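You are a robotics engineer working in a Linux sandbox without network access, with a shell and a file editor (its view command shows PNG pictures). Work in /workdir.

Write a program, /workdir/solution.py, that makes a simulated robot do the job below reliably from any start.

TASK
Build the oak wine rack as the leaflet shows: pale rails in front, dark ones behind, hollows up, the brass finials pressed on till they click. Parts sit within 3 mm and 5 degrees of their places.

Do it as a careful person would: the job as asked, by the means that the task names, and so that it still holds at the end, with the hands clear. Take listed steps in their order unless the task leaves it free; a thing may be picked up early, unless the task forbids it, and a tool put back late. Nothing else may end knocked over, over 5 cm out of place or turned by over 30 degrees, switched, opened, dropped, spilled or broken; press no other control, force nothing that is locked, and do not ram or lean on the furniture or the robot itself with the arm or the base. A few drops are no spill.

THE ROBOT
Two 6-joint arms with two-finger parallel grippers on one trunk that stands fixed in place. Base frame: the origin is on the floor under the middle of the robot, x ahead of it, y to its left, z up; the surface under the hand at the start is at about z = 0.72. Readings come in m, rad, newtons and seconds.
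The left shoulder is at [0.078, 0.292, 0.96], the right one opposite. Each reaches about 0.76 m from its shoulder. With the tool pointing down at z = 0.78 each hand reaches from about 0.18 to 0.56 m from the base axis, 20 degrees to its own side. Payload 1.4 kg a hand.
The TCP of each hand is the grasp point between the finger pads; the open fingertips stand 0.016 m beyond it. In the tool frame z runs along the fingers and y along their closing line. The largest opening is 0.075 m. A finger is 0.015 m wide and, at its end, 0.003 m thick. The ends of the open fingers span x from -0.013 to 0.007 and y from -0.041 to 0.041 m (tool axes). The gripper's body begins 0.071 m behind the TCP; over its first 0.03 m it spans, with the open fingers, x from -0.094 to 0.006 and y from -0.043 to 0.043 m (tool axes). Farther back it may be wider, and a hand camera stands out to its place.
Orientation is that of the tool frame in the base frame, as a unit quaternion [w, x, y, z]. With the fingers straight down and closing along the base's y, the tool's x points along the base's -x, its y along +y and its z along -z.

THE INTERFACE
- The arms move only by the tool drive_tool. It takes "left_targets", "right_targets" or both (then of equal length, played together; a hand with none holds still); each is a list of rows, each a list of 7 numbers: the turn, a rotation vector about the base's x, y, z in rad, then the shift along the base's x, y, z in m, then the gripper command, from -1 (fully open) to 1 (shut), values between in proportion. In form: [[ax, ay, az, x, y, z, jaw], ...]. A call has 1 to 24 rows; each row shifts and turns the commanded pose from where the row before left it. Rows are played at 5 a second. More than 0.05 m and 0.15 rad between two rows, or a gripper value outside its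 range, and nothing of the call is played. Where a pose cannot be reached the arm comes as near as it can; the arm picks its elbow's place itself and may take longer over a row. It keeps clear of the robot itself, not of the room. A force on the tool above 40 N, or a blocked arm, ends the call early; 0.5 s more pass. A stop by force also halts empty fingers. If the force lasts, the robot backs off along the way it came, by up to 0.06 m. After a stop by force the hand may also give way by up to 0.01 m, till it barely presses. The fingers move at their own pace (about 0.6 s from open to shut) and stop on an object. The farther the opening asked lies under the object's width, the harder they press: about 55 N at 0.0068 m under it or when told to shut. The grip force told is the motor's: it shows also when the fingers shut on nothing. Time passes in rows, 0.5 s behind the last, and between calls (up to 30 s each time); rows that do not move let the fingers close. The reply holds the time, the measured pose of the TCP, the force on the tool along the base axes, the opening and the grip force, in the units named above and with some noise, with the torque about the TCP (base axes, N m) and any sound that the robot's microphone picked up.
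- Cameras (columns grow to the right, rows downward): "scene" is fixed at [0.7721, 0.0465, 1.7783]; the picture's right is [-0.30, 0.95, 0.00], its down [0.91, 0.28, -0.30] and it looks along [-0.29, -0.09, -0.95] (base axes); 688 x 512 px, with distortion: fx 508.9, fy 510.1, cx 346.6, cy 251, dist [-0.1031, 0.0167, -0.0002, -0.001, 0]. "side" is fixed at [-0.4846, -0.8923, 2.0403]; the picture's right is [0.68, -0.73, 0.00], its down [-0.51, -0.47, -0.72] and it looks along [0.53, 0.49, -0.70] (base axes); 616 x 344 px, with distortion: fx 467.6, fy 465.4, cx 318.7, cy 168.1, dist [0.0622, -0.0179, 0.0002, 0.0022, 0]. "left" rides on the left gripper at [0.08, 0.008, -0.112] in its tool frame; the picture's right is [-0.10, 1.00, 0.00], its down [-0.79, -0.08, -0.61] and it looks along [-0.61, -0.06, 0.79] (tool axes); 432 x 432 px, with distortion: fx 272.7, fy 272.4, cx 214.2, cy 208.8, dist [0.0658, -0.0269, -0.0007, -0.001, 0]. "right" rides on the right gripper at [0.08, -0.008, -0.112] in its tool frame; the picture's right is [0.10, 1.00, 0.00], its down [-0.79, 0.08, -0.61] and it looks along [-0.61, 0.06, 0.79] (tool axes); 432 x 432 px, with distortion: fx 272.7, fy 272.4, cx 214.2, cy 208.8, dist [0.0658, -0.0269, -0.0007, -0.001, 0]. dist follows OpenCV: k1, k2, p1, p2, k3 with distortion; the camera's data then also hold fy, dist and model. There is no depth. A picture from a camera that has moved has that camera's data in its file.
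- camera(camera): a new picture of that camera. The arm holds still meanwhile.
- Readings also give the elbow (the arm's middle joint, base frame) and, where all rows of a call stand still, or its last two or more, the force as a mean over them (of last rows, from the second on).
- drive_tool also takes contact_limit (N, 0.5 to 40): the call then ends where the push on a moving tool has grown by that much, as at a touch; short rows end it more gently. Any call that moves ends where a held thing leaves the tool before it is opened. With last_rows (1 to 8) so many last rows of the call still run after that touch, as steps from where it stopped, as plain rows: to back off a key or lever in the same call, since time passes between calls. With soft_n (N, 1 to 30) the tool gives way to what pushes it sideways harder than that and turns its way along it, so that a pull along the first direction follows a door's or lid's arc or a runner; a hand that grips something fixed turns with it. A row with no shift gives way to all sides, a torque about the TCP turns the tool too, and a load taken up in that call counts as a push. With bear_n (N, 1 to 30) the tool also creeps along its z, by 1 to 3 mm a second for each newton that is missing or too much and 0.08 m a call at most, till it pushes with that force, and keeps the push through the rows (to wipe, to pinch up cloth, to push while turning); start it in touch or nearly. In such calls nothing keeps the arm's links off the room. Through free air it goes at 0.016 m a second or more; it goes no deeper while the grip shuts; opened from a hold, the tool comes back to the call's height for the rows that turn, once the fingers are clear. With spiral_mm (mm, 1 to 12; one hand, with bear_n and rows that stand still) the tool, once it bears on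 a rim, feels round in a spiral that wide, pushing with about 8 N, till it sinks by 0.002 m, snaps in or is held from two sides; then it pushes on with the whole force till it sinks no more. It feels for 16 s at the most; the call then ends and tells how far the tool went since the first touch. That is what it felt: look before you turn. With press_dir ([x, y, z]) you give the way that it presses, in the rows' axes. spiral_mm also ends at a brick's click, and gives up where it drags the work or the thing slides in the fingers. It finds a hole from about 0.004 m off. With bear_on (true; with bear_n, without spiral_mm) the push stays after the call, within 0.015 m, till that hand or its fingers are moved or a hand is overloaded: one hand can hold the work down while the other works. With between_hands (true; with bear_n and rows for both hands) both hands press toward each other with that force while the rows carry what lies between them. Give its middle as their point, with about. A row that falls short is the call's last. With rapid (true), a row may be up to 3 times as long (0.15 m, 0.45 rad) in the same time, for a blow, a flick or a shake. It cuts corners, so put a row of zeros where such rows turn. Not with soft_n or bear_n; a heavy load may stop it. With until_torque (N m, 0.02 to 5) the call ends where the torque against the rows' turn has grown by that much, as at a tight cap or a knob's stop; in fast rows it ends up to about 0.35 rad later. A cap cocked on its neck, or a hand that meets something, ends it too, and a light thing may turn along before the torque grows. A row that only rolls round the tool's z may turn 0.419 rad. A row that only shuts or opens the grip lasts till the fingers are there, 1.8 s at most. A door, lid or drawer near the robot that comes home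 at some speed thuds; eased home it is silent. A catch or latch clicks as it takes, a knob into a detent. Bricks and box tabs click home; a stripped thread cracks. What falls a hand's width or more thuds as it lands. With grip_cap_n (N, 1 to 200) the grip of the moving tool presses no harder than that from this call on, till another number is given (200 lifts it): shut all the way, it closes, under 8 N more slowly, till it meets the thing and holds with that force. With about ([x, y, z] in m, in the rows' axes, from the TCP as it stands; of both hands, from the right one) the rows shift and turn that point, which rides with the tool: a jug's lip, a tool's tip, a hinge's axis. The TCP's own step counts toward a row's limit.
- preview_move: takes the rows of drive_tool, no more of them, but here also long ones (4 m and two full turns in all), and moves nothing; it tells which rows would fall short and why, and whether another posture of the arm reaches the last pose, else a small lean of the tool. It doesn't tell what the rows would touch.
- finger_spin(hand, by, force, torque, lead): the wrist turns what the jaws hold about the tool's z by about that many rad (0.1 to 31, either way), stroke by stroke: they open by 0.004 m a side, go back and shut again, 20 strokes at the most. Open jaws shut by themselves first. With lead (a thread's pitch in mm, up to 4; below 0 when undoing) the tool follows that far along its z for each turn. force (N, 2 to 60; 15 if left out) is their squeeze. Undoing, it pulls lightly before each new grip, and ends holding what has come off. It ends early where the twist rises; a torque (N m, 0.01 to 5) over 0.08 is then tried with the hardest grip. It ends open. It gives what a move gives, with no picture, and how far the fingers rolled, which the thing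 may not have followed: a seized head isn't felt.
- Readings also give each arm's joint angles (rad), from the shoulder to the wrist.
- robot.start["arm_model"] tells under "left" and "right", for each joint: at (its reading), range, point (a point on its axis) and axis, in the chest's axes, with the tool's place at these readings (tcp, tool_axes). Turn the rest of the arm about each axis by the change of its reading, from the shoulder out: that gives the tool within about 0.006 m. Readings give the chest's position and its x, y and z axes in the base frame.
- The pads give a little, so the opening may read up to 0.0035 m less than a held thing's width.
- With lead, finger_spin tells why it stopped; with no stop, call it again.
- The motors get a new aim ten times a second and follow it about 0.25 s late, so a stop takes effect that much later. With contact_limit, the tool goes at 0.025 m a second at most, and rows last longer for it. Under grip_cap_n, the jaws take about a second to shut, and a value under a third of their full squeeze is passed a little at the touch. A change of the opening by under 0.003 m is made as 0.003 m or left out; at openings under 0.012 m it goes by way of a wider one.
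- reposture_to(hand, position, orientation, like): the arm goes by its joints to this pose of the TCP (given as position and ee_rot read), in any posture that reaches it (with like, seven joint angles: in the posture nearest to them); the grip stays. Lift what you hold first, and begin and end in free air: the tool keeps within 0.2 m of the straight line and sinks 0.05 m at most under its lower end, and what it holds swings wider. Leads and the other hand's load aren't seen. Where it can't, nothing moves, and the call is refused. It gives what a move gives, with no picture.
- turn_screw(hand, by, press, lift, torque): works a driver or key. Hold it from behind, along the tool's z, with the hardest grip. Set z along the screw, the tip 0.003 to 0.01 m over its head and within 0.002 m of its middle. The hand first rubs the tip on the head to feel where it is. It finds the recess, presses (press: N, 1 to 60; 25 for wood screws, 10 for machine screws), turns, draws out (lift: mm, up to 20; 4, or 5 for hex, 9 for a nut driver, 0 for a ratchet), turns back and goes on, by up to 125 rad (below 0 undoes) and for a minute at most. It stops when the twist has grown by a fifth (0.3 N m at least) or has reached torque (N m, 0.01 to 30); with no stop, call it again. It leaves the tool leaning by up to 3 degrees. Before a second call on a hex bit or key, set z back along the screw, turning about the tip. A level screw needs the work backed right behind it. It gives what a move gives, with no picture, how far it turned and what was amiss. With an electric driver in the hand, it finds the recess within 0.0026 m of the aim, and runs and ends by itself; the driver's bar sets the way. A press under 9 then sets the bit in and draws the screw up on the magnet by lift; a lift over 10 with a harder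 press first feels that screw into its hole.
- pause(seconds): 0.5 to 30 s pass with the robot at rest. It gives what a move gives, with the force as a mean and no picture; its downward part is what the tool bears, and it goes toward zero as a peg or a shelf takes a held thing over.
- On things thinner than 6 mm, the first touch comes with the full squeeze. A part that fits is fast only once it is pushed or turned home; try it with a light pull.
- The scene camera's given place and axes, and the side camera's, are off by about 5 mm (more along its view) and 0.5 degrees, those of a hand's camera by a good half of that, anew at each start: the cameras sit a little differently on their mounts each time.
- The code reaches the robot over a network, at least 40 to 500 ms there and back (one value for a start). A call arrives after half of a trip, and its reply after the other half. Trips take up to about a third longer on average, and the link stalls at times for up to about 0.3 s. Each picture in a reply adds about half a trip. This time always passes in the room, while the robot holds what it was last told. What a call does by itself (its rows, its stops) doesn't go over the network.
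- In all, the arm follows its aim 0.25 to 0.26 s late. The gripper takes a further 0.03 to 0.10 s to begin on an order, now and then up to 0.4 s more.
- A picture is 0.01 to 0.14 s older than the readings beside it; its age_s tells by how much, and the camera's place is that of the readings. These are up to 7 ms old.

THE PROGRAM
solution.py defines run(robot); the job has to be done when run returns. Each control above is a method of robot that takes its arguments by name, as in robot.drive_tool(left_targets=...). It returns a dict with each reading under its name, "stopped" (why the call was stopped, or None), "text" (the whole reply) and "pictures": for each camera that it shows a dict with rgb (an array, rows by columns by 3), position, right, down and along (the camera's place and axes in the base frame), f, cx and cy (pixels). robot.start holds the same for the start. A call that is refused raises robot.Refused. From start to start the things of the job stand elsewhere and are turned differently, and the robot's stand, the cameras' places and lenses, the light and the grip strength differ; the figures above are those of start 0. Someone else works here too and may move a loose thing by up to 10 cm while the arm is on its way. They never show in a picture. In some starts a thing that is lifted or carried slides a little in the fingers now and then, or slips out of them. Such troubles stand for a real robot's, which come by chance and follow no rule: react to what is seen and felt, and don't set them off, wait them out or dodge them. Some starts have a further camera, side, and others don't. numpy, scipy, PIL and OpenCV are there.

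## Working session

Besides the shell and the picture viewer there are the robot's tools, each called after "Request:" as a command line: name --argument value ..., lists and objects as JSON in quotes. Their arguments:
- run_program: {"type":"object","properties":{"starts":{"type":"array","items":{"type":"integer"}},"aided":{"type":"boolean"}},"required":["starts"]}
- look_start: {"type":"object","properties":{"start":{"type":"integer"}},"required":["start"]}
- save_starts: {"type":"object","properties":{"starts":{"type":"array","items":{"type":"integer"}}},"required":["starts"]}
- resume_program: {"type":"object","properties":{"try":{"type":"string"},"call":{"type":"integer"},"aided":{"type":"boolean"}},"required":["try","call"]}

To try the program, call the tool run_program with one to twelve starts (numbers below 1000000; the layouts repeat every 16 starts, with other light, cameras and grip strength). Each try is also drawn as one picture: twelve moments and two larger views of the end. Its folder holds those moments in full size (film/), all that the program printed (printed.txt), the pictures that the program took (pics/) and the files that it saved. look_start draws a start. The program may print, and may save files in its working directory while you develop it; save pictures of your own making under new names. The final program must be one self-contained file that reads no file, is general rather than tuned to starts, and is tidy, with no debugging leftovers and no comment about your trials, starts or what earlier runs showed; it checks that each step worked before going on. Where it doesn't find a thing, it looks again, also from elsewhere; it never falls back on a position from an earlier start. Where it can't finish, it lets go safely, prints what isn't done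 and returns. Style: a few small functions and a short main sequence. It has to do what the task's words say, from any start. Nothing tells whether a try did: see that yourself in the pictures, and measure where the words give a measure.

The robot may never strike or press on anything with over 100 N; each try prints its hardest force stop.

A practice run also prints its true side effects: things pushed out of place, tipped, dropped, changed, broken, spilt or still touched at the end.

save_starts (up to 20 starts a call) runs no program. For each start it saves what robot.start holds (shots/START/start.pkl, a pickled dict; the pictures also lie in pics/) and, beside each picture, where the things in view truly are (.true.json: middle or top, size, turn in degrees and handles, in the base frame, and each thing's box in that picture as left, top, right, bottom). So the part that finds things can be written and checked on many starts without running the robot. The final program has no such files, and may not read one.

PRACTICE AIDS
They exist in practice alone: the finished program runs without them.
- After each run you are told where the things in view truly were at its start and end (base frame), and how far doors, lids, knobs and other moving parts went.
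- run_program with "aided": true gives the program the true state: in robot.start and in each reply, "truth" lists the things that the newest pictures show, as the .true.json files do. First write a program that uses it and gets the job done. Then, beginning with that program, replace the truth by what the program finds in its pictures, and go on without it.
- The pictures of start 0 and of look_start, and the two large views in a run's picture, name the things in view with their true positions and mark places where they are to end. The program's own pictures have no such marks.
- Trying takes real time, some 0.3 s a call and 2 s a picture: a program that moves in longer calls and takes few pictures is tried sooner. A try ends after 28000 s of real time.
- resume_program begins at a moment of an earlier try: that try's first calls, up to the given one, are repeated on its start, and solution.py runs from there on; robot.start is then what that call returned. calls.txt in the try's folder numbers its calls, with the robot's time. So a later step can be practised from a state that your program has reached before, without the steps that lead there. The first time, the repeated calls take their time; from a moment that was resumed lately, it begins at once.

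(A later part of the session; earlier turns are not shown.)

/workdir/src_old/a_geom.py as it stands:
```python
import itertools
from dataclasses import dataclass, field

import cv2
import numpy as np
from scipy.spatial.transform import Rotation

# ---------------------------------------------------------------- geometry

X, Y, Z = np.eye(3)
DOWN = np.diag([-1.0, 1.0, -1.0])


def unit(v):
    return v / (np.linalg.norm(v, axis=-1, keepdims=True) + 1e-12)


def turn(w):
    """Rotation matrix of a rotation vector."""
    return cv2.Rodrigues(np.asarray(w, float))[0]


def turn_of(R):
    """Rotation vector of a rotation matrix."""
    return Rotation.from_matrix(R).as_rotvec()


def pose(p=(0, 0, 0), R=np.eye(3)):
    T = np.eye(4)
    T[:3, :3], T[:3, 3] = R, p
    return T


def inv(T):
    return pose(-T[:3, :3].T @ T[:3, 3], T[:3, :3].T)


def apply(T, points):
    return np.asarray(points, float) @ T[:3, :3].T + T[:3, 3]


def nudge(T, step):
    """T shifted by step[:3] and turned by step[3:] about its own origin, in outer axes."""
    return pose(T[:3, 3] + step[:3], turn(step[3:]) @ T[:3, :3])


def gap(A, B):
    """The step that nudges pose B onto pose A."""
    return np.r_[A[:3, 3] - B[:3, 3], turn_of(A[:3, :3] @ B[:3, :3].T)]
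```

```bash
cd /workdir && ls && cat src/a_geom.py src/b_shapes.py src/c_vision.py
```

```text
__pycache__
dev0.py
dv.py
fits.pkl
fits2.pkl
geo_fit.py
kin0.py
lib0.py
mont.py
pics
runs
shots
solution.py
src
src_old
start0
t1.py
t2.py
t3.py
t4.py
t5.py
t6.py
v
"""Builds the oak wine rack: three tiers of rails on posts, two side ties and four finials.

The arms are soft and their readings are some degrees off, so every pose comes from the pictures:
a model of the kit is fitted to the edges that the cameras show, and the same fit calibrates the arms.
"""
import itertools
from dataclasses import dataclass, field

import cv2
import numpy as np
from scipy.spatial import ConvexHull, cKDTree
from scipy.spatial.transform import Rotation

# ---------------------------------------------------------------- geometry

X, Y, Z = np.eye(3)
DOWN = np.diag([-1.0, 1.0, -1.0])
MM, DEG = 0.001, np.pi / 180


def unit(v):
    return v / (np.linalg.norm(v, axis=-1, keepdims=True) + 1e-12)


def turn(w):
    """Rotation matrix of a rotation vector."""
    return cv2.Rodrigues(np.asarray(w, float))[0]


def turn_of(R):
    """Rotation vector of a rotation matrix."""
    return Rotation.from_matrix(R).as_rotvec()


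def pose(p=(0, 0, 0), R=np.eye(3)):
    T = np.eye(4)
    T[:3, :3], T[:3, 3] = R, p
    return T


def inv(T):
    return pose(-T[:3, :3].T @ T[:3, 3], T[:3, :3].T)


def apply(T, points):
    return np.asarray(points, float) @ T[:3, :3].T + T[:3, 3]


def nudge(T, step):
    """T shifted by step[:3] and turned by step[3:] about its own origin, in outer axes."""
    return pose(T[:3, 3] + step[:3], turn(step[3:]) @ T[:3, :3])


def gap(A, B):
    """The step that nudges pose B onto pose A."""
    return np.r_[A[:3, 3] - B[:3, 3], turn_of(A[:3, :3] @ B[:3, :3].T)]


def spread(shift, angle, R=np.eye(3)):
    """Covariance of a pose from its deviations along and about the axes R."""
    both = np.kron(np.eye(2), R)
    return both @ np.diag(np.r_[np.ones(3) * shift, np.ones(3) * angle] ** 2) @ both.T
# ---------------------------------------------------------------- shapes

PALETTE = {"grey": (140, 140, 135), "green": (112, 132, 72), "pale": (240, 198, 150), "dark": (150, 98, 66),
           "oak": (215, 145, 78), "brass": (225, 180, 75), "table": (212, 178, 125), "hole": (45, 30, 15),
           "black": (45, 43, 43)}


def line(a, b):
    return np.linspace(a, b, max(3, int(np.linalg.norm(np.subtract(b, a)) / MM + 0.37)))


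def ring(centre, u, v):
    angle = np.linspace(0, 2 * np.pi, max(24, int(2 * np.pi * np.linalg.norm(u) / MM)))[:, None]
    return centre + np.cos(angle) * u + np.sin(angle) * v


def beads(lines):
    """Rows of point, step to the next point and number on its polyline."""
    rows = [np.c_[(p[1:] + p[:-1]) / 2, np.diff(p, axis=0), np.arange(len(p) - 1) - len(p) // 2] for p in lines]
    return np.vstack(rows + [np.zeros((0, 7))])


class Solid:
    """The space within some planes and, if it has a radius, round a centre or an axis; less its cuts."""

    def __init__(self, corners, colour, planes=np.zeros((0, 4)), radius=0.0, axis=np.zeros(3), creases=(), cuts=()):
        self.corners, self.colour, self.planes, self.cuts = np.asarray(corners, float), colour, planes, cuts
        self.radius, self.axis, self.creases = radius, axis, creases
        self.centre = (self.corners.min(0) + self.corners.max(0)) / 2
        self.reach = np.linalg.norm(self.corners - self.centre, axis=1).max()
        self.radial = np.eye(3) - np.outer(axis, axis)

    def span(self, origin, rays):
        """Where each ray enters and leaves, and the normal where it enters."""
        near, far, normal = np.full(len(rays), -9.0), np.full(len(rays), 9.0), np.zeros_like(rays)
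        if self.radius:
            d, c = rays @ self.radial, (origin - self.centre) @ self.radial
            a, b = (d * d).sum(1) + 1e-12, d @ c
            disc = b * b - a * (c @ c - self.radius ** 2)
            root = np.sqrt(np.maximum(disc, 0))
            near, far = (-b - root) / a, np.where(disc > 0, (root - b) / a, -9.0)
            normal = (c + near[:, None] * d) / self.radius
        if len(self.planes):
            facing = rays @ self.planes[:, :3].T + 1e-12
            t = -(self.planes[:, :3] @ origin + self.planes[:, 3]) / facing
            enter = np.where(facing < 0, t, -9.0)
            normal = np.where(enter.max(1, keepdims=True) > near[:, None], self.planes[enter.argmax(1), :3], normal)
            near, far = np.maximum(near, enter.max(1)), np.minimum(far, np.where(facing > 0, t, 9.0).min(1))
        return near, far, normal

    def hit(self, origin, rays):
        """Distance, normal and colour of the first surface on each ray."""
        near, far, normal = self.span(origin, rays)
        colour = np.tile(np.array(PALETTE[self.colour], float), (len(rays), 1))
        for cut in self.cuts:
            enter, leave, _ = cut.span(origin, rays)
            inside = (enter < near + 1e-5) & (near < leave)
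            near = np.where(inside, leave + 1e-5, near)
            normal[inside] = unit((cut.centre - origin - near[inside, None] * rays[inside]) @ cut.radial)
            colour[inside] = PALETTE[cut.colour]
        return np.where((near < far) & (near > 0), near, np.inf), normal, colour

    def distance(self, points):
        """How far each point is outside at least, cuts aside; below zero inside."""
        outside = points @ self.planes[:, :3].T + self.planes[:, 3]
        if self.radius:
            outside = np.c_[outside, np.linalg.norm((points - self.centre) @ self.radial, axis=1) - self.radius]
        if self.radius or len(self.planes) == 6:
            return np.minimum(outside.max(1), 0) + np.linalg.norm(np.maximum(outside, 0), axis=1)
        return outside.max(1)

    def outline(self, eye):
        """The rounded edges as seen from eye, as polylines."""
        if not self.radius:
            return []
        sight = (eye - self.centre) @ self.radial
        out, ratio = unit(sight), min(self.radius / (np.linalg.norm(sight) + 1e-9), 0.99)
        foot, width = self.centre + self.radius * ratio * out, self.radius * np.sqrt(1 - ratio ** 2)
        u = unit(np.cross(out, self.axis + [1e-6, 2e-6, 3e-6]))
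        if not self.axis.any():
            return [ring(foot, width * u, width * np.cross(out, u))]
        along = self.axis * np.ptp(self.corners @ self.axis) / 2
        return [line(foot + s * width * u - along, foot + s * width * u + along) for s in (-1, 1)]


def convex(corners, colour, cuts=()):
    hull = ConvexHull(corners)
    creases = [line(*hull.points[np.delete(face, k)]) for i, face in enumerate(hull.simplices)
               for k, j in enumerate(hull.neighbors[i])
               if j > i and hull.equations[i, :3] @ hull.equations[j, :3] < 0.999]
    planes = np.unique(hull.equations.round(7) + 0.0, axis=0)
    return Solid(corners, colour, planes, creases=creases, cuts=cuts)


def box(x, y, z, colour, cuts=()):
    """A box between pairs of bounds, in mm."""
    return convex(np.array(list(itertools.product(x, y, z))) * MM, colour, cuts)


def rod(a, b, radius, colour="hole"):
    """A cylinder along one of the axes, from a to b, in mm."""
    a, b, radius = np.array(a) * MM, np.array(b) * MM, radius * MM
    axis = unit(b - a)
    u, v = np.roll(axis, 1) * radius, np.roll(axis, 2) * radius
    corners = [end + s * u + t * v for end in (a, b) for s in (-1, 1) for t in (-1, 1)]
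    planes = np.array([[*-axis, axis @ a], [*axis, -axis @ b]])
    return Solid(corners, colour, planes, radius, axis, [ring(a, u, v), ring(b, u, v)])


def ball(centre, radius, colour):
    corners = np.array(centre) + radius * np.vstack([np.eye(3), -np.eye(3)])
    return Solid(corners * MM, colour, radius=radius * MM)


class Shape:
    """A union of solids."""

    def __init__(self, solids, lines=()):
        self.solids = solids
        edges = [beads(lines)]
        for solid in solids:
            own = beads(solid.creases)
            for cut in solid.cuts:
                rim = beads(cut.creases)
                own = np.vstack([own[cut.distance(own[:, :3]) > 1e-5], rim[solid.distance(rim[:, :3]) < 1e-5]])
            edges.append(own)
        self.edges = np.vstack(edges)
        self.corners = np.vstack([solid.corners for solid in solids])
        self.centres = np.array([solid.centre for solid in solids])
        self.reaches = np.array([solid.reach for solid in solids])

    def edges_from(self, eye):
        return np.vstack([self.edges, beads([p for solid in self.solids for p in solid.outline(eye)])])

    def distance(self, points):
        return np.min([solid.distance(points) for solid in self.solids], 0)

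    def skin(self, step):
        """Points on and just under the surface, about step apart."""
        low, high = self.corners.min(0), self.corners.max(0)
        axes = [np.linspace(a, b, int((b - a) / step) + 2) for a, b in zip(low, high)]
        grid = np.array(list(itertools.product(*axes)))
        depth = self.distance(grid)
        rims = self.edges[self.edges[:, 6] % round(step / MM) == 0, :3]
        tips = [solid.corners for solid in self.solids if not solid.radius or not solid.axis.any()]
        return np.vstack([grid[(depth < 1e-6) & (depth > -0.7 * step)], rims, *tips])


@dataclass(eq=False)
class Thing:
    kind: str
    shape: Shape
    pose: np.ndarray = field(default_factory=pose)


def cast(things, origin, rays):
    """Distance, index of the thing, normal and colour of what each ray meets first."""
    dist, index = np.full(len(rays), np.inf), np.full(len(rays), -1)
    normal, colour = np.zeros_like(rays), np.zeros_like(rays)
    for i, thing in enumerate(things):
        R = thing.pose[:3, :3]
        eye, local = apply(inv(thing.pose), origin), rays @ R
        for solid in thing.shape.solids:
            sight = solid.centre - eye
            slack = sight @ sight - solid.reach ** 2
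            close = np.flatnonzero(local @ sight > (np.sqrt(slack) if slack > 0 else -9))
            if len(close):
                t, n, c = solid.hit(eye, local[close])
                nearer = t < dist[close]
                k = close[nearer]
                dist[k], index[k], normal[k], colour[k] = t[nearer], i, n[nearer] @ R.T, c[nearer]
    return dist, index, normal, colour


def clearance(things, points, radii=0.0, enough=0.03):
    """The least room between the things and balls of these radii round the points, up to enough."""
    least, radii = enough, np.broadcast_to(radii, len(points))
    low, high = (points - radii[:, None]).min(0), (points + radii[:, None]).max(0)
    for thing in things:
        centres = apply(thing.pose, thing.shape.centres)
        near = np.linalg.norm(centres - np.clip(centres, low, high), axis=1) - thing.shape.reaches < least
        if near.any():
            local = apply(inv(thing.pose), points)
            for k in np.flatnonzero(near):
                solid = thing.shape.solids[k]
                close = ((local - solid.centre) ** 2).sum(1) < (solid.reach + radii + max(least, 0)) ** 2
                if close.any():
                    least = min(least, (solid.distance(local[close]) - radii[close]).min())
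    return least
# ---------------------------------------------------------------- pictures

TO_FEATURES = np.array([[0.2, 0.3, 0.1], [1.1, -1.1, 0.0], [0.0, 0.8, -0.8]], np.float32)
LIGHT = np.array([0.1, 0.0, 0.4])


class View:
    """One picture with its lens and the pose of its camera."""

    def __init__(self, picture):
        self.rgb = np.asarray(picture["rgb"])
        self.focal = np.array([picture["f"], picture.get("fy", picture["f"])])
        self.centre = np.array([picture["cx"], picture["cy"]])
        self.dist = np.array(picture.get("dist", np.zeros(5)), float)
        axes = np.array([picture["right"], picture["down"], picture["along"]], float).T
        self.pose = pose(picture["position"], Rotation.from_matrix(axes).as_matrix())
        self.features = self.rgb.astype(np.float32) @ TO_FEATURES.T
        self.free = np.ones(self.rgb.shape[:2], np.uint8)

    def project(self, points):
        """Pixels of points in the base frame; far off the picture for those out of sight."""
        p = apply(inv(self.pose), points)
        x, y = (p[:, :2] / np.maximum(p[:, 2:], 1e-4)).T
        k1, k2, p1, p2, k3 = self.dist
        r2 = np.minimum(x * x + y * y, 1.5)
        k = 1 + r2 * (k1 + r2 * (k2 + r2 * k3))
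        bent = np.c_[x * k + 2 * p1 * x * y + p2 * (r2 + 2 * x * x), y * k + p1 * (r2 + 2 * y * y) + 2 * p2 * x * y]
        return np.where(p[:, 2:] > 0.01, np.clip(bent, -9, 9), 9) * self.focal + self.centre

    def rays(self, pixels):
        if not len(pixels):
            return np.zeros((0, 3))
        flat = cv2.undistortPoints(((pixels - self.centre) / self.focal)[:, None], np.eye(3), self.dist)[:, 0]
        return unit(np.c_[flat, np.ones(len(flat))]) @ self.pose[:3, :3].T

    def sample(self, image, pixels):
        pixels = pixels.astype(np.float32)
        return cv2.remap(image, pixels[..., 0], pixels[..., 1], cv2.INTER_LINEAR, borderMode=cv2.BORDER_REPLICATE)

    def shows(self, pixels, border=4):
        size = np.array(self.free.shape[::-1])
        inside = ((pixels > border) & (pixels < size - 1 - border)).all(1)
        u, v = np.clip(pixels, 0, size - 1).round().astype(int).T
        return inside & (self.free[v, u] > 0)

    def expect(self, things, pixels):
        """Index of the thing, normal and colour that the model puts at each pixel."""
        _, index, normal, colour = cast(things, self.pose[:3, 3], self.rays(pixels))
        colour *= (0.62 + normal @ LIGHT)[:, None]
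        colour[index < 0] = PALETTE["table"]
        return index, normal, colour


class Edges:
    """Points on the model's edges that a view should show, and where it does show them."""

    def __init__(self, view, things, spacing=3.0):
        self.view, self.things, eye = view, things, view.pose[:3, 3]
        rows = [thing.shape.edges_from(apply(inv(thing.pose), eye)) for thing in things]
        owner = np.concatenate([np.full(len(r), i) for i, r in enumerate(rows)])
        points = np.vstack([apply(t.pose, r[:, :3]) for t, r in zip(things, rows)])
        steps = np.vstack([r[:, 3:6] @ t.pose[:3, :3].T for t, r in zip(things, rows)])
        rows = np.vstack(rows)
        pixels = view.project(points)
        along = view.project(points + steps) - pixels
        stride = 2 ** np.clip(np.round(np.log2(spacing / (np.linalg.norm(along, axis=1) + 1e-6))), 0, 9)
        keep = np.flatnonzero(view.shows(pixels) & (rows[:, 6] % stride == 0))
        sight = points[keep] - eye
        keep = keep[cast(things, eye, unit(sight))[0] > np.linalg.norm(sight, axis=1) - 0.0012]
        across = unit(along[keep]) @ [[0, 1], [-1, 0]]
        index, normal, colour = view.expect(things, np.vstack([pixels[keep] + s * across for s in (-1.5, 1.5)]))
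        n = len(keep)
        contrast = (colour[n:] - colour[:n]) @ TO_FEATURES.T
        real = (np.linalg.norm(contrast, axis=1) > 12) & ((index[:n] == owner[keep]) | (index[n:] == owner[keep]))
        self.local, self.owner = rows[keep[real], :3], owner[keep[real]]
        self.across, self.contrast = across[real], contrast[real]
        self.found = self.weight = None

    def points(self):
        poses = np.array([thing.pose for thing in self.things])[self.owner]
        return np.einsum("nij,nj->ni", poses[:, :3, :3], self.local) + poses[:, :3, 3]

    def search(self, reach):
        """Find across each edge, within reach pixels, the step of colour that the model expects."""
        start = self.view.project(self.points())
        self.found, self.weight = start, np.zeros(len(start))
        if not len(start):
            return
        offsets = np.arange(-int(reach) - 2, int(reach) + 2.1, 0.5)
        pixels = start[:, None] + offsets[:, None] * self.across[:, None]
        along = (self.across @ [[0, 1], [-1, 0]])[:, None]
        profile = sum(self.view.sample(self.view.features, pixels + s * along) for s in (-1, 0, 1)) / 3
        slope, offsets = profile[:, 4:] - profile[:, :-4], offsets[2:-2]
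        rise = np.einsum("nkc,nc->nk", slope, unit(self.contrast))
        agree = np.clip(rise / (np.linalg.norm(slope, axis=2) + 1), 0, 1)
        peak = (rise[:, 1:-1] >= rise[:, :-2]) & (rise[:, 1:-1] > rise[:, 2:])
        score = np.where(peak, (rise * agree ** 2 * np.exp(-0.5 * (offsets / reach) ** 2))[:, 1:-1], 0)
        rows, k = np.arange(len(start)), score.argmax(1) + 1
        before, best, after = (rise[rows, k + s] for s in (-1, 0, 1))
        shift = offsets[k] + 0.25 * (after - before) / np.maximum(2 * best - before - after, 1e-3)
        good = (score.max(1) > 2.5) & (agree[rows, k] > 0.45)
        self.found = start + np.where(good, shift, 0)[:, None] * self.across
        self.weight = np.where(good & self.view.shows(self.found, 2), np.clip(best / 20, 0, 1), 0)

    def misfit(self):
        """Pixels by which each edge was found off the model, and their change as its point moves."""
        points, view = self.points(), self.view
        p = apply(inv(view.pose), points)
        a = self.across * view.focal / p[:, 2:]
        slope = np.c_[a, -(a * p[:, :2]).sum(1) / p[:, 2]] @ view.pose[:3, :3].T
        return ((self.found - view.project(points)) * self.across).sum(1), slope, points
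```

```bash
cd /workdir && cat kin0.py dev0.py t6.py && ls src_old runs
```

```text
import numpy as np,pickle
from scipy.spatial.transform import Rotation as Rot
DOWN=np.diag([-1.,1,-1])
def rv(w):
    w=np.asarray(w,float);a=np.linalg.norm(w)
    if a<1e-12: return np.eye(3)
    k=w/a;K=np.array([[0,-k[2],k[1]],[k[2],0,-k[0]],[-k[1],k[0],0]])
    return np.eye(3)+np.sin(a)*K+(1-np.cos(a))*K@K
def lg(R): return Rot.from_matrix(R).as_rotvec()
def Rx(a): return rv([a,0,0])
def Ry(a): return rv([0,a,0])
def Rz(a): return rv([0,0,a])
def qrot(q): return Rot.from_quat([q[1],q[2],q[3],q[0]]).as_matrix()
J6=[0,1,3,4,5,6]
class Kin:
    def __init__(s,start,side):
        m=start['arm_model'][side];c=np.array(start['chest position'])
        s.P=np.array(m['point'])[J6]+c;A=np.array(m['axis'])[J6];s.A=A/np.linalg.norm(A,axis=1)[:,None]
        s.at=np.array(m['at'])[J6];s.lim=np.array(m['range'])[J6];s.t=np.array(m['tcp'])+c
        s.R=Rot.from_matrix(np.array(m['tool_axes']).T).as_matrix()
    def fk(s,q,full=False):
        R=np.eye(3);t=np.zeros(3);P=[];A=[]
        for i in range(6):
            P.append(R@s.P[i]+t);A.append(R@s.A[i]);M=rv(s.A[i]*(q[i]-s.at[i]))
            t=t+R@(s.P[i]-M@s.P[i]);R=R@M
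        p=R@s.t+t;P=np.array(P);A=np.array(A)
        J=np.vstack([np.cross(A,p-P).T,A.T])
        return (p,R@s.R,J,P,A) if full else (p,R@s.R,J)
    def ik(s,p,R,q=None):
        q=np.array([0,0.3,1.6,0.8,1.57,0.]) if q is None else np.array(q,float)
        for _ in range(60):
            a,B,J=s.fk(q);e=np.r_[p-a,0.2*lg(R@B.T)];J[3:]*=0.2
            if np.linalg.norm(e)<1e-5:break
            d=J.T@np.linalg.solve(J@J.T+1e-4*np.eye(6),e);q=q+d*min(1,0.4/np.abs(d).max())
            q=np.clip(q,s.lim[:,0],s.lim[:,1])
        return q,np.linalg.norm(e)
    def margin(s,p,R):
        q,e=s.ik(np.array(p),R)
        if e>5e-4: return -e*1000,q
        lim=s.lim.copy();lim[2,0]=0.24
        return np.degrees(min((q-lim[:,0]).min(),(lim[:,1]-q).min())),q
import sys; sys.path.insert(0,'/workdir')
from kin0 import *
np.set_printoptions(precision=4,suppress=True,linewidth=200)
class Arm:
    def __init__(s,robot,side,log):
        s.r=robot;s.side=side;s.K=Kin(robot.start,side);s.jaw=-1;s.log=log;s.o=robot.start
        s.p=np.array(robot.start[side+'_position']);s.R=qrot(robot.start[side+'_ee_rot']);s.q,_=s.K.ik(s.p,s.R,s.K.at)
    def go(s,p,R,jaw=None,n=None,quiet=False,**kw):
        if jaw is not None:s.jaw=jaw
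        p=np.array(p,float);q,e=s.K.ik(p,R,s.q)
        if e>3e-4: print('unreachable',p,e);return None
        w=lg(R@s.R.T);d=p-s.p
        n=n or int(max(1,np.ceil(np.linalg.norm(d)/0.03),np.ceil(np.linalg.norm(w)/0.11)))
        rows=[];a,A=s.p,s.R
        for k in range(1,n+1):
            b,B=(p,R) if k==n else s.K.fk(s.q+(q-s.q)*k/n)[:2]
            rows.append([*map(float,lg(B@A.T)),*map(float,b-a),s.jaw]);a,A=b,B
        for k in range(0,n,24): o=s.r.drive_tool(**{s.side+'_targets':rows[k:k+24]},**kw)
        s.p,s.R,s.q,s.o=p,R,q,o
        qm=np.array(o[s.side+'_joint angles'])[J6]
        if not quiet: print('cmd',p,'dp',(np.array(o[s.side+'_position'])-p)*1e3,'dq',np.round((qm-q)*1e3),'F',o[s.side+'_contact_force'],o['stopped'])
        s.log.append(dict(kind='move',side=s.side,p=p,R=R,q=q,o={k:v for k,v in o.items() if k!='pictures'}))
        return o
    def shot(s,cam=None):
        o=s.r.camera(camera=cam or s.side);c=o['pictures'][cam or s.side]
        s.log.append(dict(kind='pic',side=s.side,cam=cam or s.side,c=c,qc=s.q,o={k:v for k,v in s.o.items() if k!='pictures'},truth=o.get('truth')))
        return c
import pickle,glob
for f in('a_geom','b_shapes','c_vision'):exec(open(f'src/{f}.py').read())
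from kin0 import qrot
np.set_printoptions(precision=2,suppress=True,linewidth=200)
D=dict(tz=16.,tv=2.,kz=-12.,kv=6.,bz=-55.,bv=23.5,x0=5.,x1=5.,x2=5.)
def outline(D,w):
    P=[]
    for s in(-1,1):
        pts=np.array([[D['x0'],0,D['tz']],[D['x0'],D['tv'],D['tz']],[D['x1'],D['kv'],D['kz']],[D['x2'],D['bv'],D['bz']]])*MM
        pts[:,1]=s*(pts[:,1]+w/2)
        for a,b,f in[(0,1,np.array([.4,.5,.6])),(1,2,np.linspace(.08,.92,14)),(2,3,np.linspace(.08,.85,22))]:
            d=pts[b]-pts[a];P+=[np.r_[pts[a]+d*t,unit(d)*s*MM] for t in f]
    return np.array(P)
cams=[]
def mk(c,o,side):
    v=View(c);v.pose=inv(pose(o[side+'_position'],qrot(o[side+'_ee_rot'])))@v.pose;return v,o[side+'_gripper_width']
for s in range(16):
    st=pickle.load(open(f'shots/{s}/start.pkl','rb'))
    for side in('left','right'):cams.append([mk(st['pictures'][side],st,side)])
pics=[e for e in pickle.load(open('runs/005_start0/log.pkl','rb'))['log'] if e['kind']=='pic'][49:]
cams[1]+=[mk(e['c'],e['o'],'right') for e in pics[:6]];cams[0]+=[mk(e['c'],e['o'],'left') for e in pics[6:]]
M0=[c[0][0].pose.copy() for c in cams];X6=[np.zeros(6) for c in cams];K=list(D)
W=np.linalg.inv(spread(3*MM,0.3*DEG))
for reach in[14,14,10,8,6,4,3,2,2,2]:
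    H=np.eye(len(K))/4;g=np.zeros(len(K));fr=[]
    for i,c in enumerate(cams):
        R=[];JC=[];JD=[];WW=[]
        for v,w in c:
            v.pose=nudge(M0[i],X6[i]);P=outline(D,w);E=Edges.__new__(Edges);E.view=v;E.things=[Thing('',None)];E.owner=np.zeros(len(P),int);E.local=P[:,:3]
            E.across=unit(v.project(P[:,:3]+P[:,3:])-v.project(P[:,:3]))@[[0,-1],[1,0]];E.contrast=np.tile([1.,0.1,0.1],(len(P),1));E.search(reach)
            r,s,p=E.misfit();R.append(r);JC.append(-np.c_[s,np.cross(p-v.pose[:3,3],s)]);WW.append(E.weight/(1+(r/(reach/3))**2)/(reach/2)**2)
            JD.append(np.array([((outline({**D,k:D[k]+.01},w)[:,:3]-p)/.01*s).sum(1) for k in K]).T)
        r,Jc,Jd,w=np.concatenate(R),np.vstack(JC),np.vstack(JD),np.concatenate(WW);fr.append(((np.abs(r)<0.7)&(w>0)).mean())
        A=Jc.T@(Jc*w[:,None])+W;B=Jc.T@(Jd*w[:,None]);b=Jc.T@(w*r)-W@X6[i]
        X6[i]=X6[i]+np.linalg.solve(A,b);H+=Jd.T@(Jd*w[:,None])-B.T@np.linalg.solve(A,B);g+=Jd.T@(w*r)-B.T@np.linalg.solve(A,b)
    if reach<12:
        for k,x in zip(K,np.linalg.solve(H,g)):D[k]+=x
print({k:round(float(x),2) for k,x in D.items()},np.array(fr));X6=np.array(X6)*1e3;print(X6.mean(0),X6.std(0));print(X6[:4])
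print(np.mean([m for m in M0[0::2]],0).round(4).tolist())
runs:
002_start1
003_start0
004_start0
004_start1
005_start0

src_old:
a_geom.py
b_shapes.py
c_vision.py
```

View /workdir/start0/pics/000_scene.png

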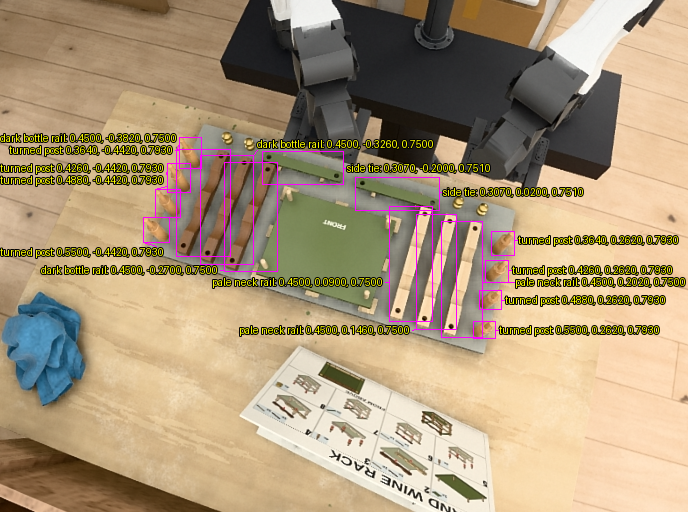

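```bash
cd /workdir && cat geo_fit.py | head -80; cat dv.py; cat t2.py; cat lib0.py mont.py; python -c "
import pickle;d=pickle.load(open('fits2.pkl','rb'));print(type(d), d[0] if isinstance(d,(list,tuple)) else d.keys())"
```

```text
import pickle,sys,time,glob
exec(open('src_old/a_geom.py').read());exec(open('src_old/b_shapes.py').read())
np.set_printoptions(precision=4,suppress=True,linewidth=200)
D=dict(mat_x0=-0.204,mat_x1=0.12,mat_y=0.368,mat_t=0.004,pl_x=0.1,pl_y=0.125,pl_z=0.012,dw_x=0.08,dw_y=0.11,dw_r=0.004,dw_z=0.052,
 j_gap=0.001,j_w=0.009,j_h=0.006,j_cy=0.024,j_cx=0.024,j_mx=0.015,j_my=0.015,b_x=0.02,b_y=0.05,b_w=0.004,b_h=0.009,
 hole_r=0.005,hole_x=0.11,ph_x=0.048,ph_w=0.016,ph_d=0.011,dh_x=0.048,dh_w=0.028,dh_d=0.011,rail_w=0.012,
 po_r=0.012,po_h=0.068,te_r=0.004,te_z=0.11,th_r=0.005,th_x=0.08,tie_w=0.012,
 f_x=-0.178,f_y1=0.241,f_y2=0.296,f_r=0.01,f_h=0.012,f_br=0.01,f_bz=0.021,f_bh=0.01,pl_x0=0.02)
def rail(D,c,x,w,d):
    r=(w*w+d*d)/(2*d);W=D['rail_w']
    cuts=[rod(s*D['hole_x'],0,(0,0.024),D['hole_r']) for s in(-1,1)]+[Solid('rod',np.array([s*x,0,0.024-d+r]),(r,W,r),c,1) for s in(-1,1)]
    return Shape([box((-.125,.125),(-W,W),(0,.024),c,cuts)],[line([s*x+t*w,-W,.024],[s*x+t*w,W,.024]) for s in(-1,1) for t in(-1,1)])
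def world(D,O,fin=True):
    S=[box((D['mat_x0'],D['mat_x1']),(-D['mat_y'],D['mat_y']),(-D['mat_t'],0),'grey'),box((-D['pl_x'],D['pl_x']),(-D['pl_y'],D['pl_y']),(0,D['pl_z']),'green')]
    a,b,w,h=0.1+D['j_gap'],0.125+D['j_gap'],D['j_w'],(0,D['j_h'])
    for s in(-1,1):
        S+=[box((s*a,s*(a+w)),(-D['j_my'],D['j_my']),h,'pale'),box((-D['j_mx'],D['j_mx']),(s*b,s*(b+w)),h,'pale')]
        for t in(-1,1):
            S+=[rod(s*D['dw_x'],t*D['dw_y'],(D['pl_z'],D['dw_z']),D['dw_r'],'pale')]
            S+=[box((s*a,s*(a+w)),(t*(b-D['j_cy']),t*(b+w)),h,'pale'),box((s*(a-D['j_cx']),s*a),(t*b,t*(b+w)),h,'pale')]
            y=s*0.11+t*D['b_y'];x=-0.143-D['pl_x0'];S+=[box((x-D['b_x'],x+D['b_x']),(y-D['b_w'],y+D['b_w']),(0,D['b_h']),'pale')]
    o=np.array([O[0]-0.02+D['pl_x0'],O[1],0.738]);T=[Thing('base',Shape(S),pose(o))];o=np.array([O[0],O[1],0.738])
    pa=rail(D,'pale',D['ph_x'],D['ph_w'],D['ph_d']);da=rail(D,'dark',D['dh_x'],D['dh_w'],D['dh_d'])
    po=Shape([rod(0,0,(0,D['po_h']),D['po_r'],'oak'),rod(0,0,(D['po_h'],D['te_z']),D['te_r'],'oak')])
    ti=Shape([box((-.092,.092),(-D['tie_w'],D['tie_w']),(0,.008),'green',[rod(s*D['th_x'],0,(0,.008),D['th_r']) for s in(-1,1)])])
    fi=Shape([rod(0,0,(0,D['f_h']),D['f_r'],'brass'),Solid('ball',np.array([0,0,D['f_bz']]),(D['f_br'],D['f_br'],D['f_bh']),'brass')])
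    for s,sh,k in[(1,pa,'pale'),(-1,da,'dark')]:
        for y in(.18,.236,.292):T.append(Thing(k,sh,pose(o+[-.02,s*y,0])))
        for x in(.08,.018,-.044,-.106):T.append(Thing('post',po,pose(o+[x,s*.352,0])))
        T.append(Thing('tie',ti,pose(o+[-.163,s*.11,.009],turn(Z*np.pi/2))))
        if fin:
          for y in(D['f_y1'],D['f_y2']):T.append(Thing('finial',fi,pose(o+[D['f_x'],s*y,0])))
    return T
exec(open('geo_fit.py').read());exec(open('src_old/c_vision.py').read())
def crude_mask(v):
    g=cv2.GaussianBlur(v.rgb,(0,0),1.2).astype(int);d=((g.max(2)<62)&(g.max(2)-g.min(2)<22)).astype(np.uint8)
    d[:150]=0;d[300:]=1
    for poly in([(143,168),(157,200),(155,310),(0,320),(0,290),(80,225)],[(290,160),(432,270),(432,320),(280,320),(277,200)]): cv2.fillPoly(d,[np.array(poly)],1)
    n,l=cv2.connectedComponents(d);v.free=1-cv2.dilate((l==l[-1,200]).astype(np.uint8),np.ones((9,9)))
def fitcam(v,T,reaches=(16,10,6,4,2.5,2),prior=(0.02,0.08)):
    P0=v.pose.copy()
    for reach in reaches:
        E=Edges(v,T,6 if reach>5 else 3);E.search(reach)
        for it in range(3):
            r,s,p=E.misfit();J=-np.c_[s,np.cross(p-v.pose[:3,3],s)];sg=reach/4
            w=E.weight/(1+(r/sg)**2)/sg**2/4;W=np.diag(1/np.repeat(prior,3)**2)
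            v.pose=nudge(v.pose,np.linalg.solve(J.T@(J*w[:,None])+W,J.T@(w*r)+W@gap(P0,v.pose)))
    r=E.misfit()[0];return E,(E.weight*(np.abs(r)<1.2)).sum(),((E.weight>0)&(np.abs(r)<1.2)).mean()
def draw(v,E,sc=2):
    im=cv2.resize(v.rgb[...,::-1],None,fx=sc,fy=sc,interpolation=cv2.INTER_CUBIC);px=v.project(E.points());r=E.misfit()[0]
    for p,w,e in zip(px,E.weight,r): cv2.circle(im,tuple((((p+0.5)*sc-0.5)*16).astype(int)),12,(255,0,255) if w==0 else (255,255,0) if abs(e)<1 else (0,0,255),-1,cv2.LINE_AA,4)
    return im
exec(open('dv.py').read())
from scipy.spatial import cKDTree
F=pickle.load(open('fits.pkl','rb'))
D.update(mat_x0=-0.208,pl_z=0.0141,dw_z=0.0581,dw_r=0.0045,te_r=0.0045,f_x=-0.18,f_y1=0.243,f_y2=0.298,po_h=0.066)
def allpts(T,eye): return np.vstack([apply(t.pose,t.shape.edges_from(apply(inv(t.pose),eye))[:,:3]) for t in T])
K=list(D);V=[]
for f in F:
    v=View(f['e']['c']);crude_mask(v);v.pose=f['pose'];V.append(v)
for it,reach in enumerate([9,6,4,3,2,2]):
    Ws={}
    for s in(0,1):
        O=[f['O'] for f in F if f['s']==s][0]
        Ws[s]=(world(D,O),[world({**D,k:D[k]+2e-6},O) for k in K])
    H=np.eye(len(K)+1)/0.003**2;g=np.zeros(len(K)+1);tot=[]
    for f,v in zip(F,V):
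        T,Tp=Ws[f['s']];E,sc,fr=fitcam(v,T,(reach,reach));E.search(reach);tot.append(fr)
        if sc<450 or (it<3 and len(tot)%2): continue
        r,s,p=E.misfit();eye=v.pose[:3,3];P=allpts(T,eye);idx=cKDTree(P).query(p)[1]
        Jd=[]
        for t in Tp:
            Q=allpts(t,eye);Jd.append(np.clip(((Q[idx]-P[idx])/2e-6),-5,5) if len(Q)==len(P) else np.zeros_like(p))
        Jd=np.einsum('knc,nc->nk',np.array(Jd),s);Jc=-np.c_[s,np.cross(p-eye,s)]
        lum=E.contrast[:,0]/np.linalg.norm(E.contrast,axis=1)
        Jd=np.c_[Jd,lum*1e3]
        w=E.weight/(1+(r/(reach/3))**2)
        A=Jc.T@(Jc*w[:,None]);B=Jc.T@(Jd*w[:,None]);Jr=Jd-Jc@np.linalg.solve(A,B)
        H+=Jr.T@(Jr*w[:,None]);g+=Jr.T@(w*r)
    d=np.linalg.solve(H,g)
    for k,x in zip(K,d):D[k]+=x*(1.4 if it<4 else 1)
    print(it,np.mean(tot).round(3),'bias px',d[-1]*1e3,flush=True)
print({k:round(float(D[k])*1e3,2) for k in K})
for f,v in zip(F,V):f['pose']=v.pose
pickle.dump((D,F),open('fits2.pkl','wb'))
import numpy as np,cv2,json,pickle
def proj(c,P):
    P=np.atleast_2d(np.asarray(P,float))-np.asarray(c['position'])
    x=P@np.asarray(c['right']);y=P@np.asarray(c['down']);z=P@np.asarray(c['along'])
    x=x/z;y=y/z;k1,k2,p1,p2,k3=c['dist'];r2=x*x+y*y;k=1+k1*r2+k2*r2*r2+k3*r2**3
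    xd=x*k+2*p1*x*y+p2*(r2+2*x*x);yd=y*k+p1*(r2+2*y*y)+2*p2*x*y
    return np.stack([c['f']*xd+c['cx'],c['fy']*yd+c['cy']],1)
def ortho(c,x0,x1,y0,y1,z,res,img=None):
    xs=np.arange(x1,x0,-res);ys=np.arange(y1,y0,-res)
    X,Y=np.meshgrid(xs,ys,indexing='ij')
    uv=proj(c,np.stack([X.ravel(),Y.ravel(),np.full(X.size,z)],1)).reshape(*X.shape,2).astype(np.float32)
    return cv2.remap(c['rgb'] if img is None else img,uv[...,0],uv[...,1],cv2.INTER_CUBIC)
def origin(s):
    t=json.load(open(f'shots/{s}/pics/000_scene.true.json'))['things']
    p=[x['centre'] for x in t if x['name']=='pale neck rail']
    return np.array([p[0][0],min(q[1] for q in p)-0.18])
import sys,cv2,numpy as np
# mont.py out cols scale files...
out,cols,sc=sys.argv[1],int(sys.argv[2]),float(sys.argv[3])
ims=[]
for f in sys.argv[4:]:
    im=cv2.imread(f); im=cv2.resize(im,None,fx=sc,fy=sc,interpolation=cv2.INTER_CUBIC if sc>1 else cv2.INTER_AREA)
    cv2.putText(im,f.split('/')[-1][:-4],(4,14),0,0.5,(0,0,255),1); ims.append(im)
h=max(i.shape[0] for i in ims);w=max(i.shape[1] for i in ims)
rows=(len(ims)+cols-1)//cols
o=np.zeros((rows*h,cols*w,3),np.uint8)
for k,i in enumerate(ims): o[k//cols*h:k//cols*h+i.shape[0],k%cols*w:k%cols*w+i.shape[1]]=i
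cv2.imwrite(out,o)
<class 'tuple'> {'mat_x0': np.float64(-0.210003344191015), 'mat_x1': np.float64(0.11941311413705918), 'mat_y': np.float64(0.3739725517728643), 'mat_t': np.float64(0.018876500376414838), 'pl_x': np.float64(0.09954273202919964), 'pl_y': np.float64(0.12457679894705272), 'pl_z': np.float64(0.015499012054535273), 'dw_x': np.float64(0.0800174849852296), 'dw_y': np.float64(0.10999112609968908), 'dw_r': np.float64(0.00498864710571848), 'dw_z': np.float64(0.05611217535637832), 'j_gap': np.float64(0.0010655727493234478), 'j_w': np.float64(0.008766248345293168), 'j_h': np.float64(0.007779718283328445), 'j_cy': np.float64(0.024910964270673696), 'j_cx': np.float64(0.024805865503093254), 'j_mx': np.float64(0.013796340085391726), 'j_my': np.float64(0.013802087315594076), 'b_x': np.float64(0.019867709274228637), 'b_y': np.float64(0.04999970774087406), 'b_w': np.float64(0.0038029207635892127), 'b_h': np.float64(0.00871399784904306), 'hole_r': np.float64(0.005372859894685942), 'hole_x': np.float64(0.11003682430478472), 'ph_x': np.float64(0.04807552931092554), 'ph_w': np.float64(0.016284836648442044), 'ph_d': np.float64(0.012039354814173663), 'dh_x': np.float64(0.04808840043647435), 'dh_w': np.float64(0.02871305262363411), 'dh_d': np.float64(0.011967759449310158), 'rail_w': np.float64(0.011983710356887542), 'po_r': np.float64(0.011812213463612577), 'po_h': np.float64(0.06731002208207768), 'te_r': np.float64(0.004841344885365486), 'te_z': np.float64(0.10795310526884627), 'th_r': np.float64(0.005559850702896426), 'th_x': np.float64(0.08004573204110742), 'tie_w': np.float64(0.011915008548681648), 'f_x': np.float64(-0.18309895954806282), 'f_y1': np.float64(0.24514013380015162), 'f_y2': np.float64(0.29997419089480276), 'f_r': np.float64(0.010648989713375379), 'f_h': np.float64(0.00941922459541585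), 'f_br': np.float64(0.010395154888116057), 'f_bz': np.float64(0.019875408202838896), 'f_bh': np.float64(0.010512675553974414), 'pl_x0': np.float64(0.02004274910808427)}
```

```bash
cd /workdir && ls runs/004_start0 runs/004_start0/pics | head -40; python mont.py v/m.png 2 1.0 start0/pics/000_left.png start0/pics/000_right.png shots/2/pics/*left.png shots/2/pics/*right.png
```

```text
runs/004_start0:
calls.txt
film
film.png
log.pkl
pics
printed.txt
solution.py

runs/004_start0/pics:
000_left.json
000_left.png
000_right.json
000_right.png
000_scene.json
000_scene.png
000_side.json
000_side.png
092_scene.json
092_scene.png
094_left.json
094_left.png
097_left.json
097_left.png
099_left.json
099_left.png
102_left.json
102_left.png
104_left.json
104_left.png
107_left.json
107_left.png
109_left.json
109_left.png
112_left.json
112_left.png
114_left.json
114_left.png
117_left.json
117_left.png
```

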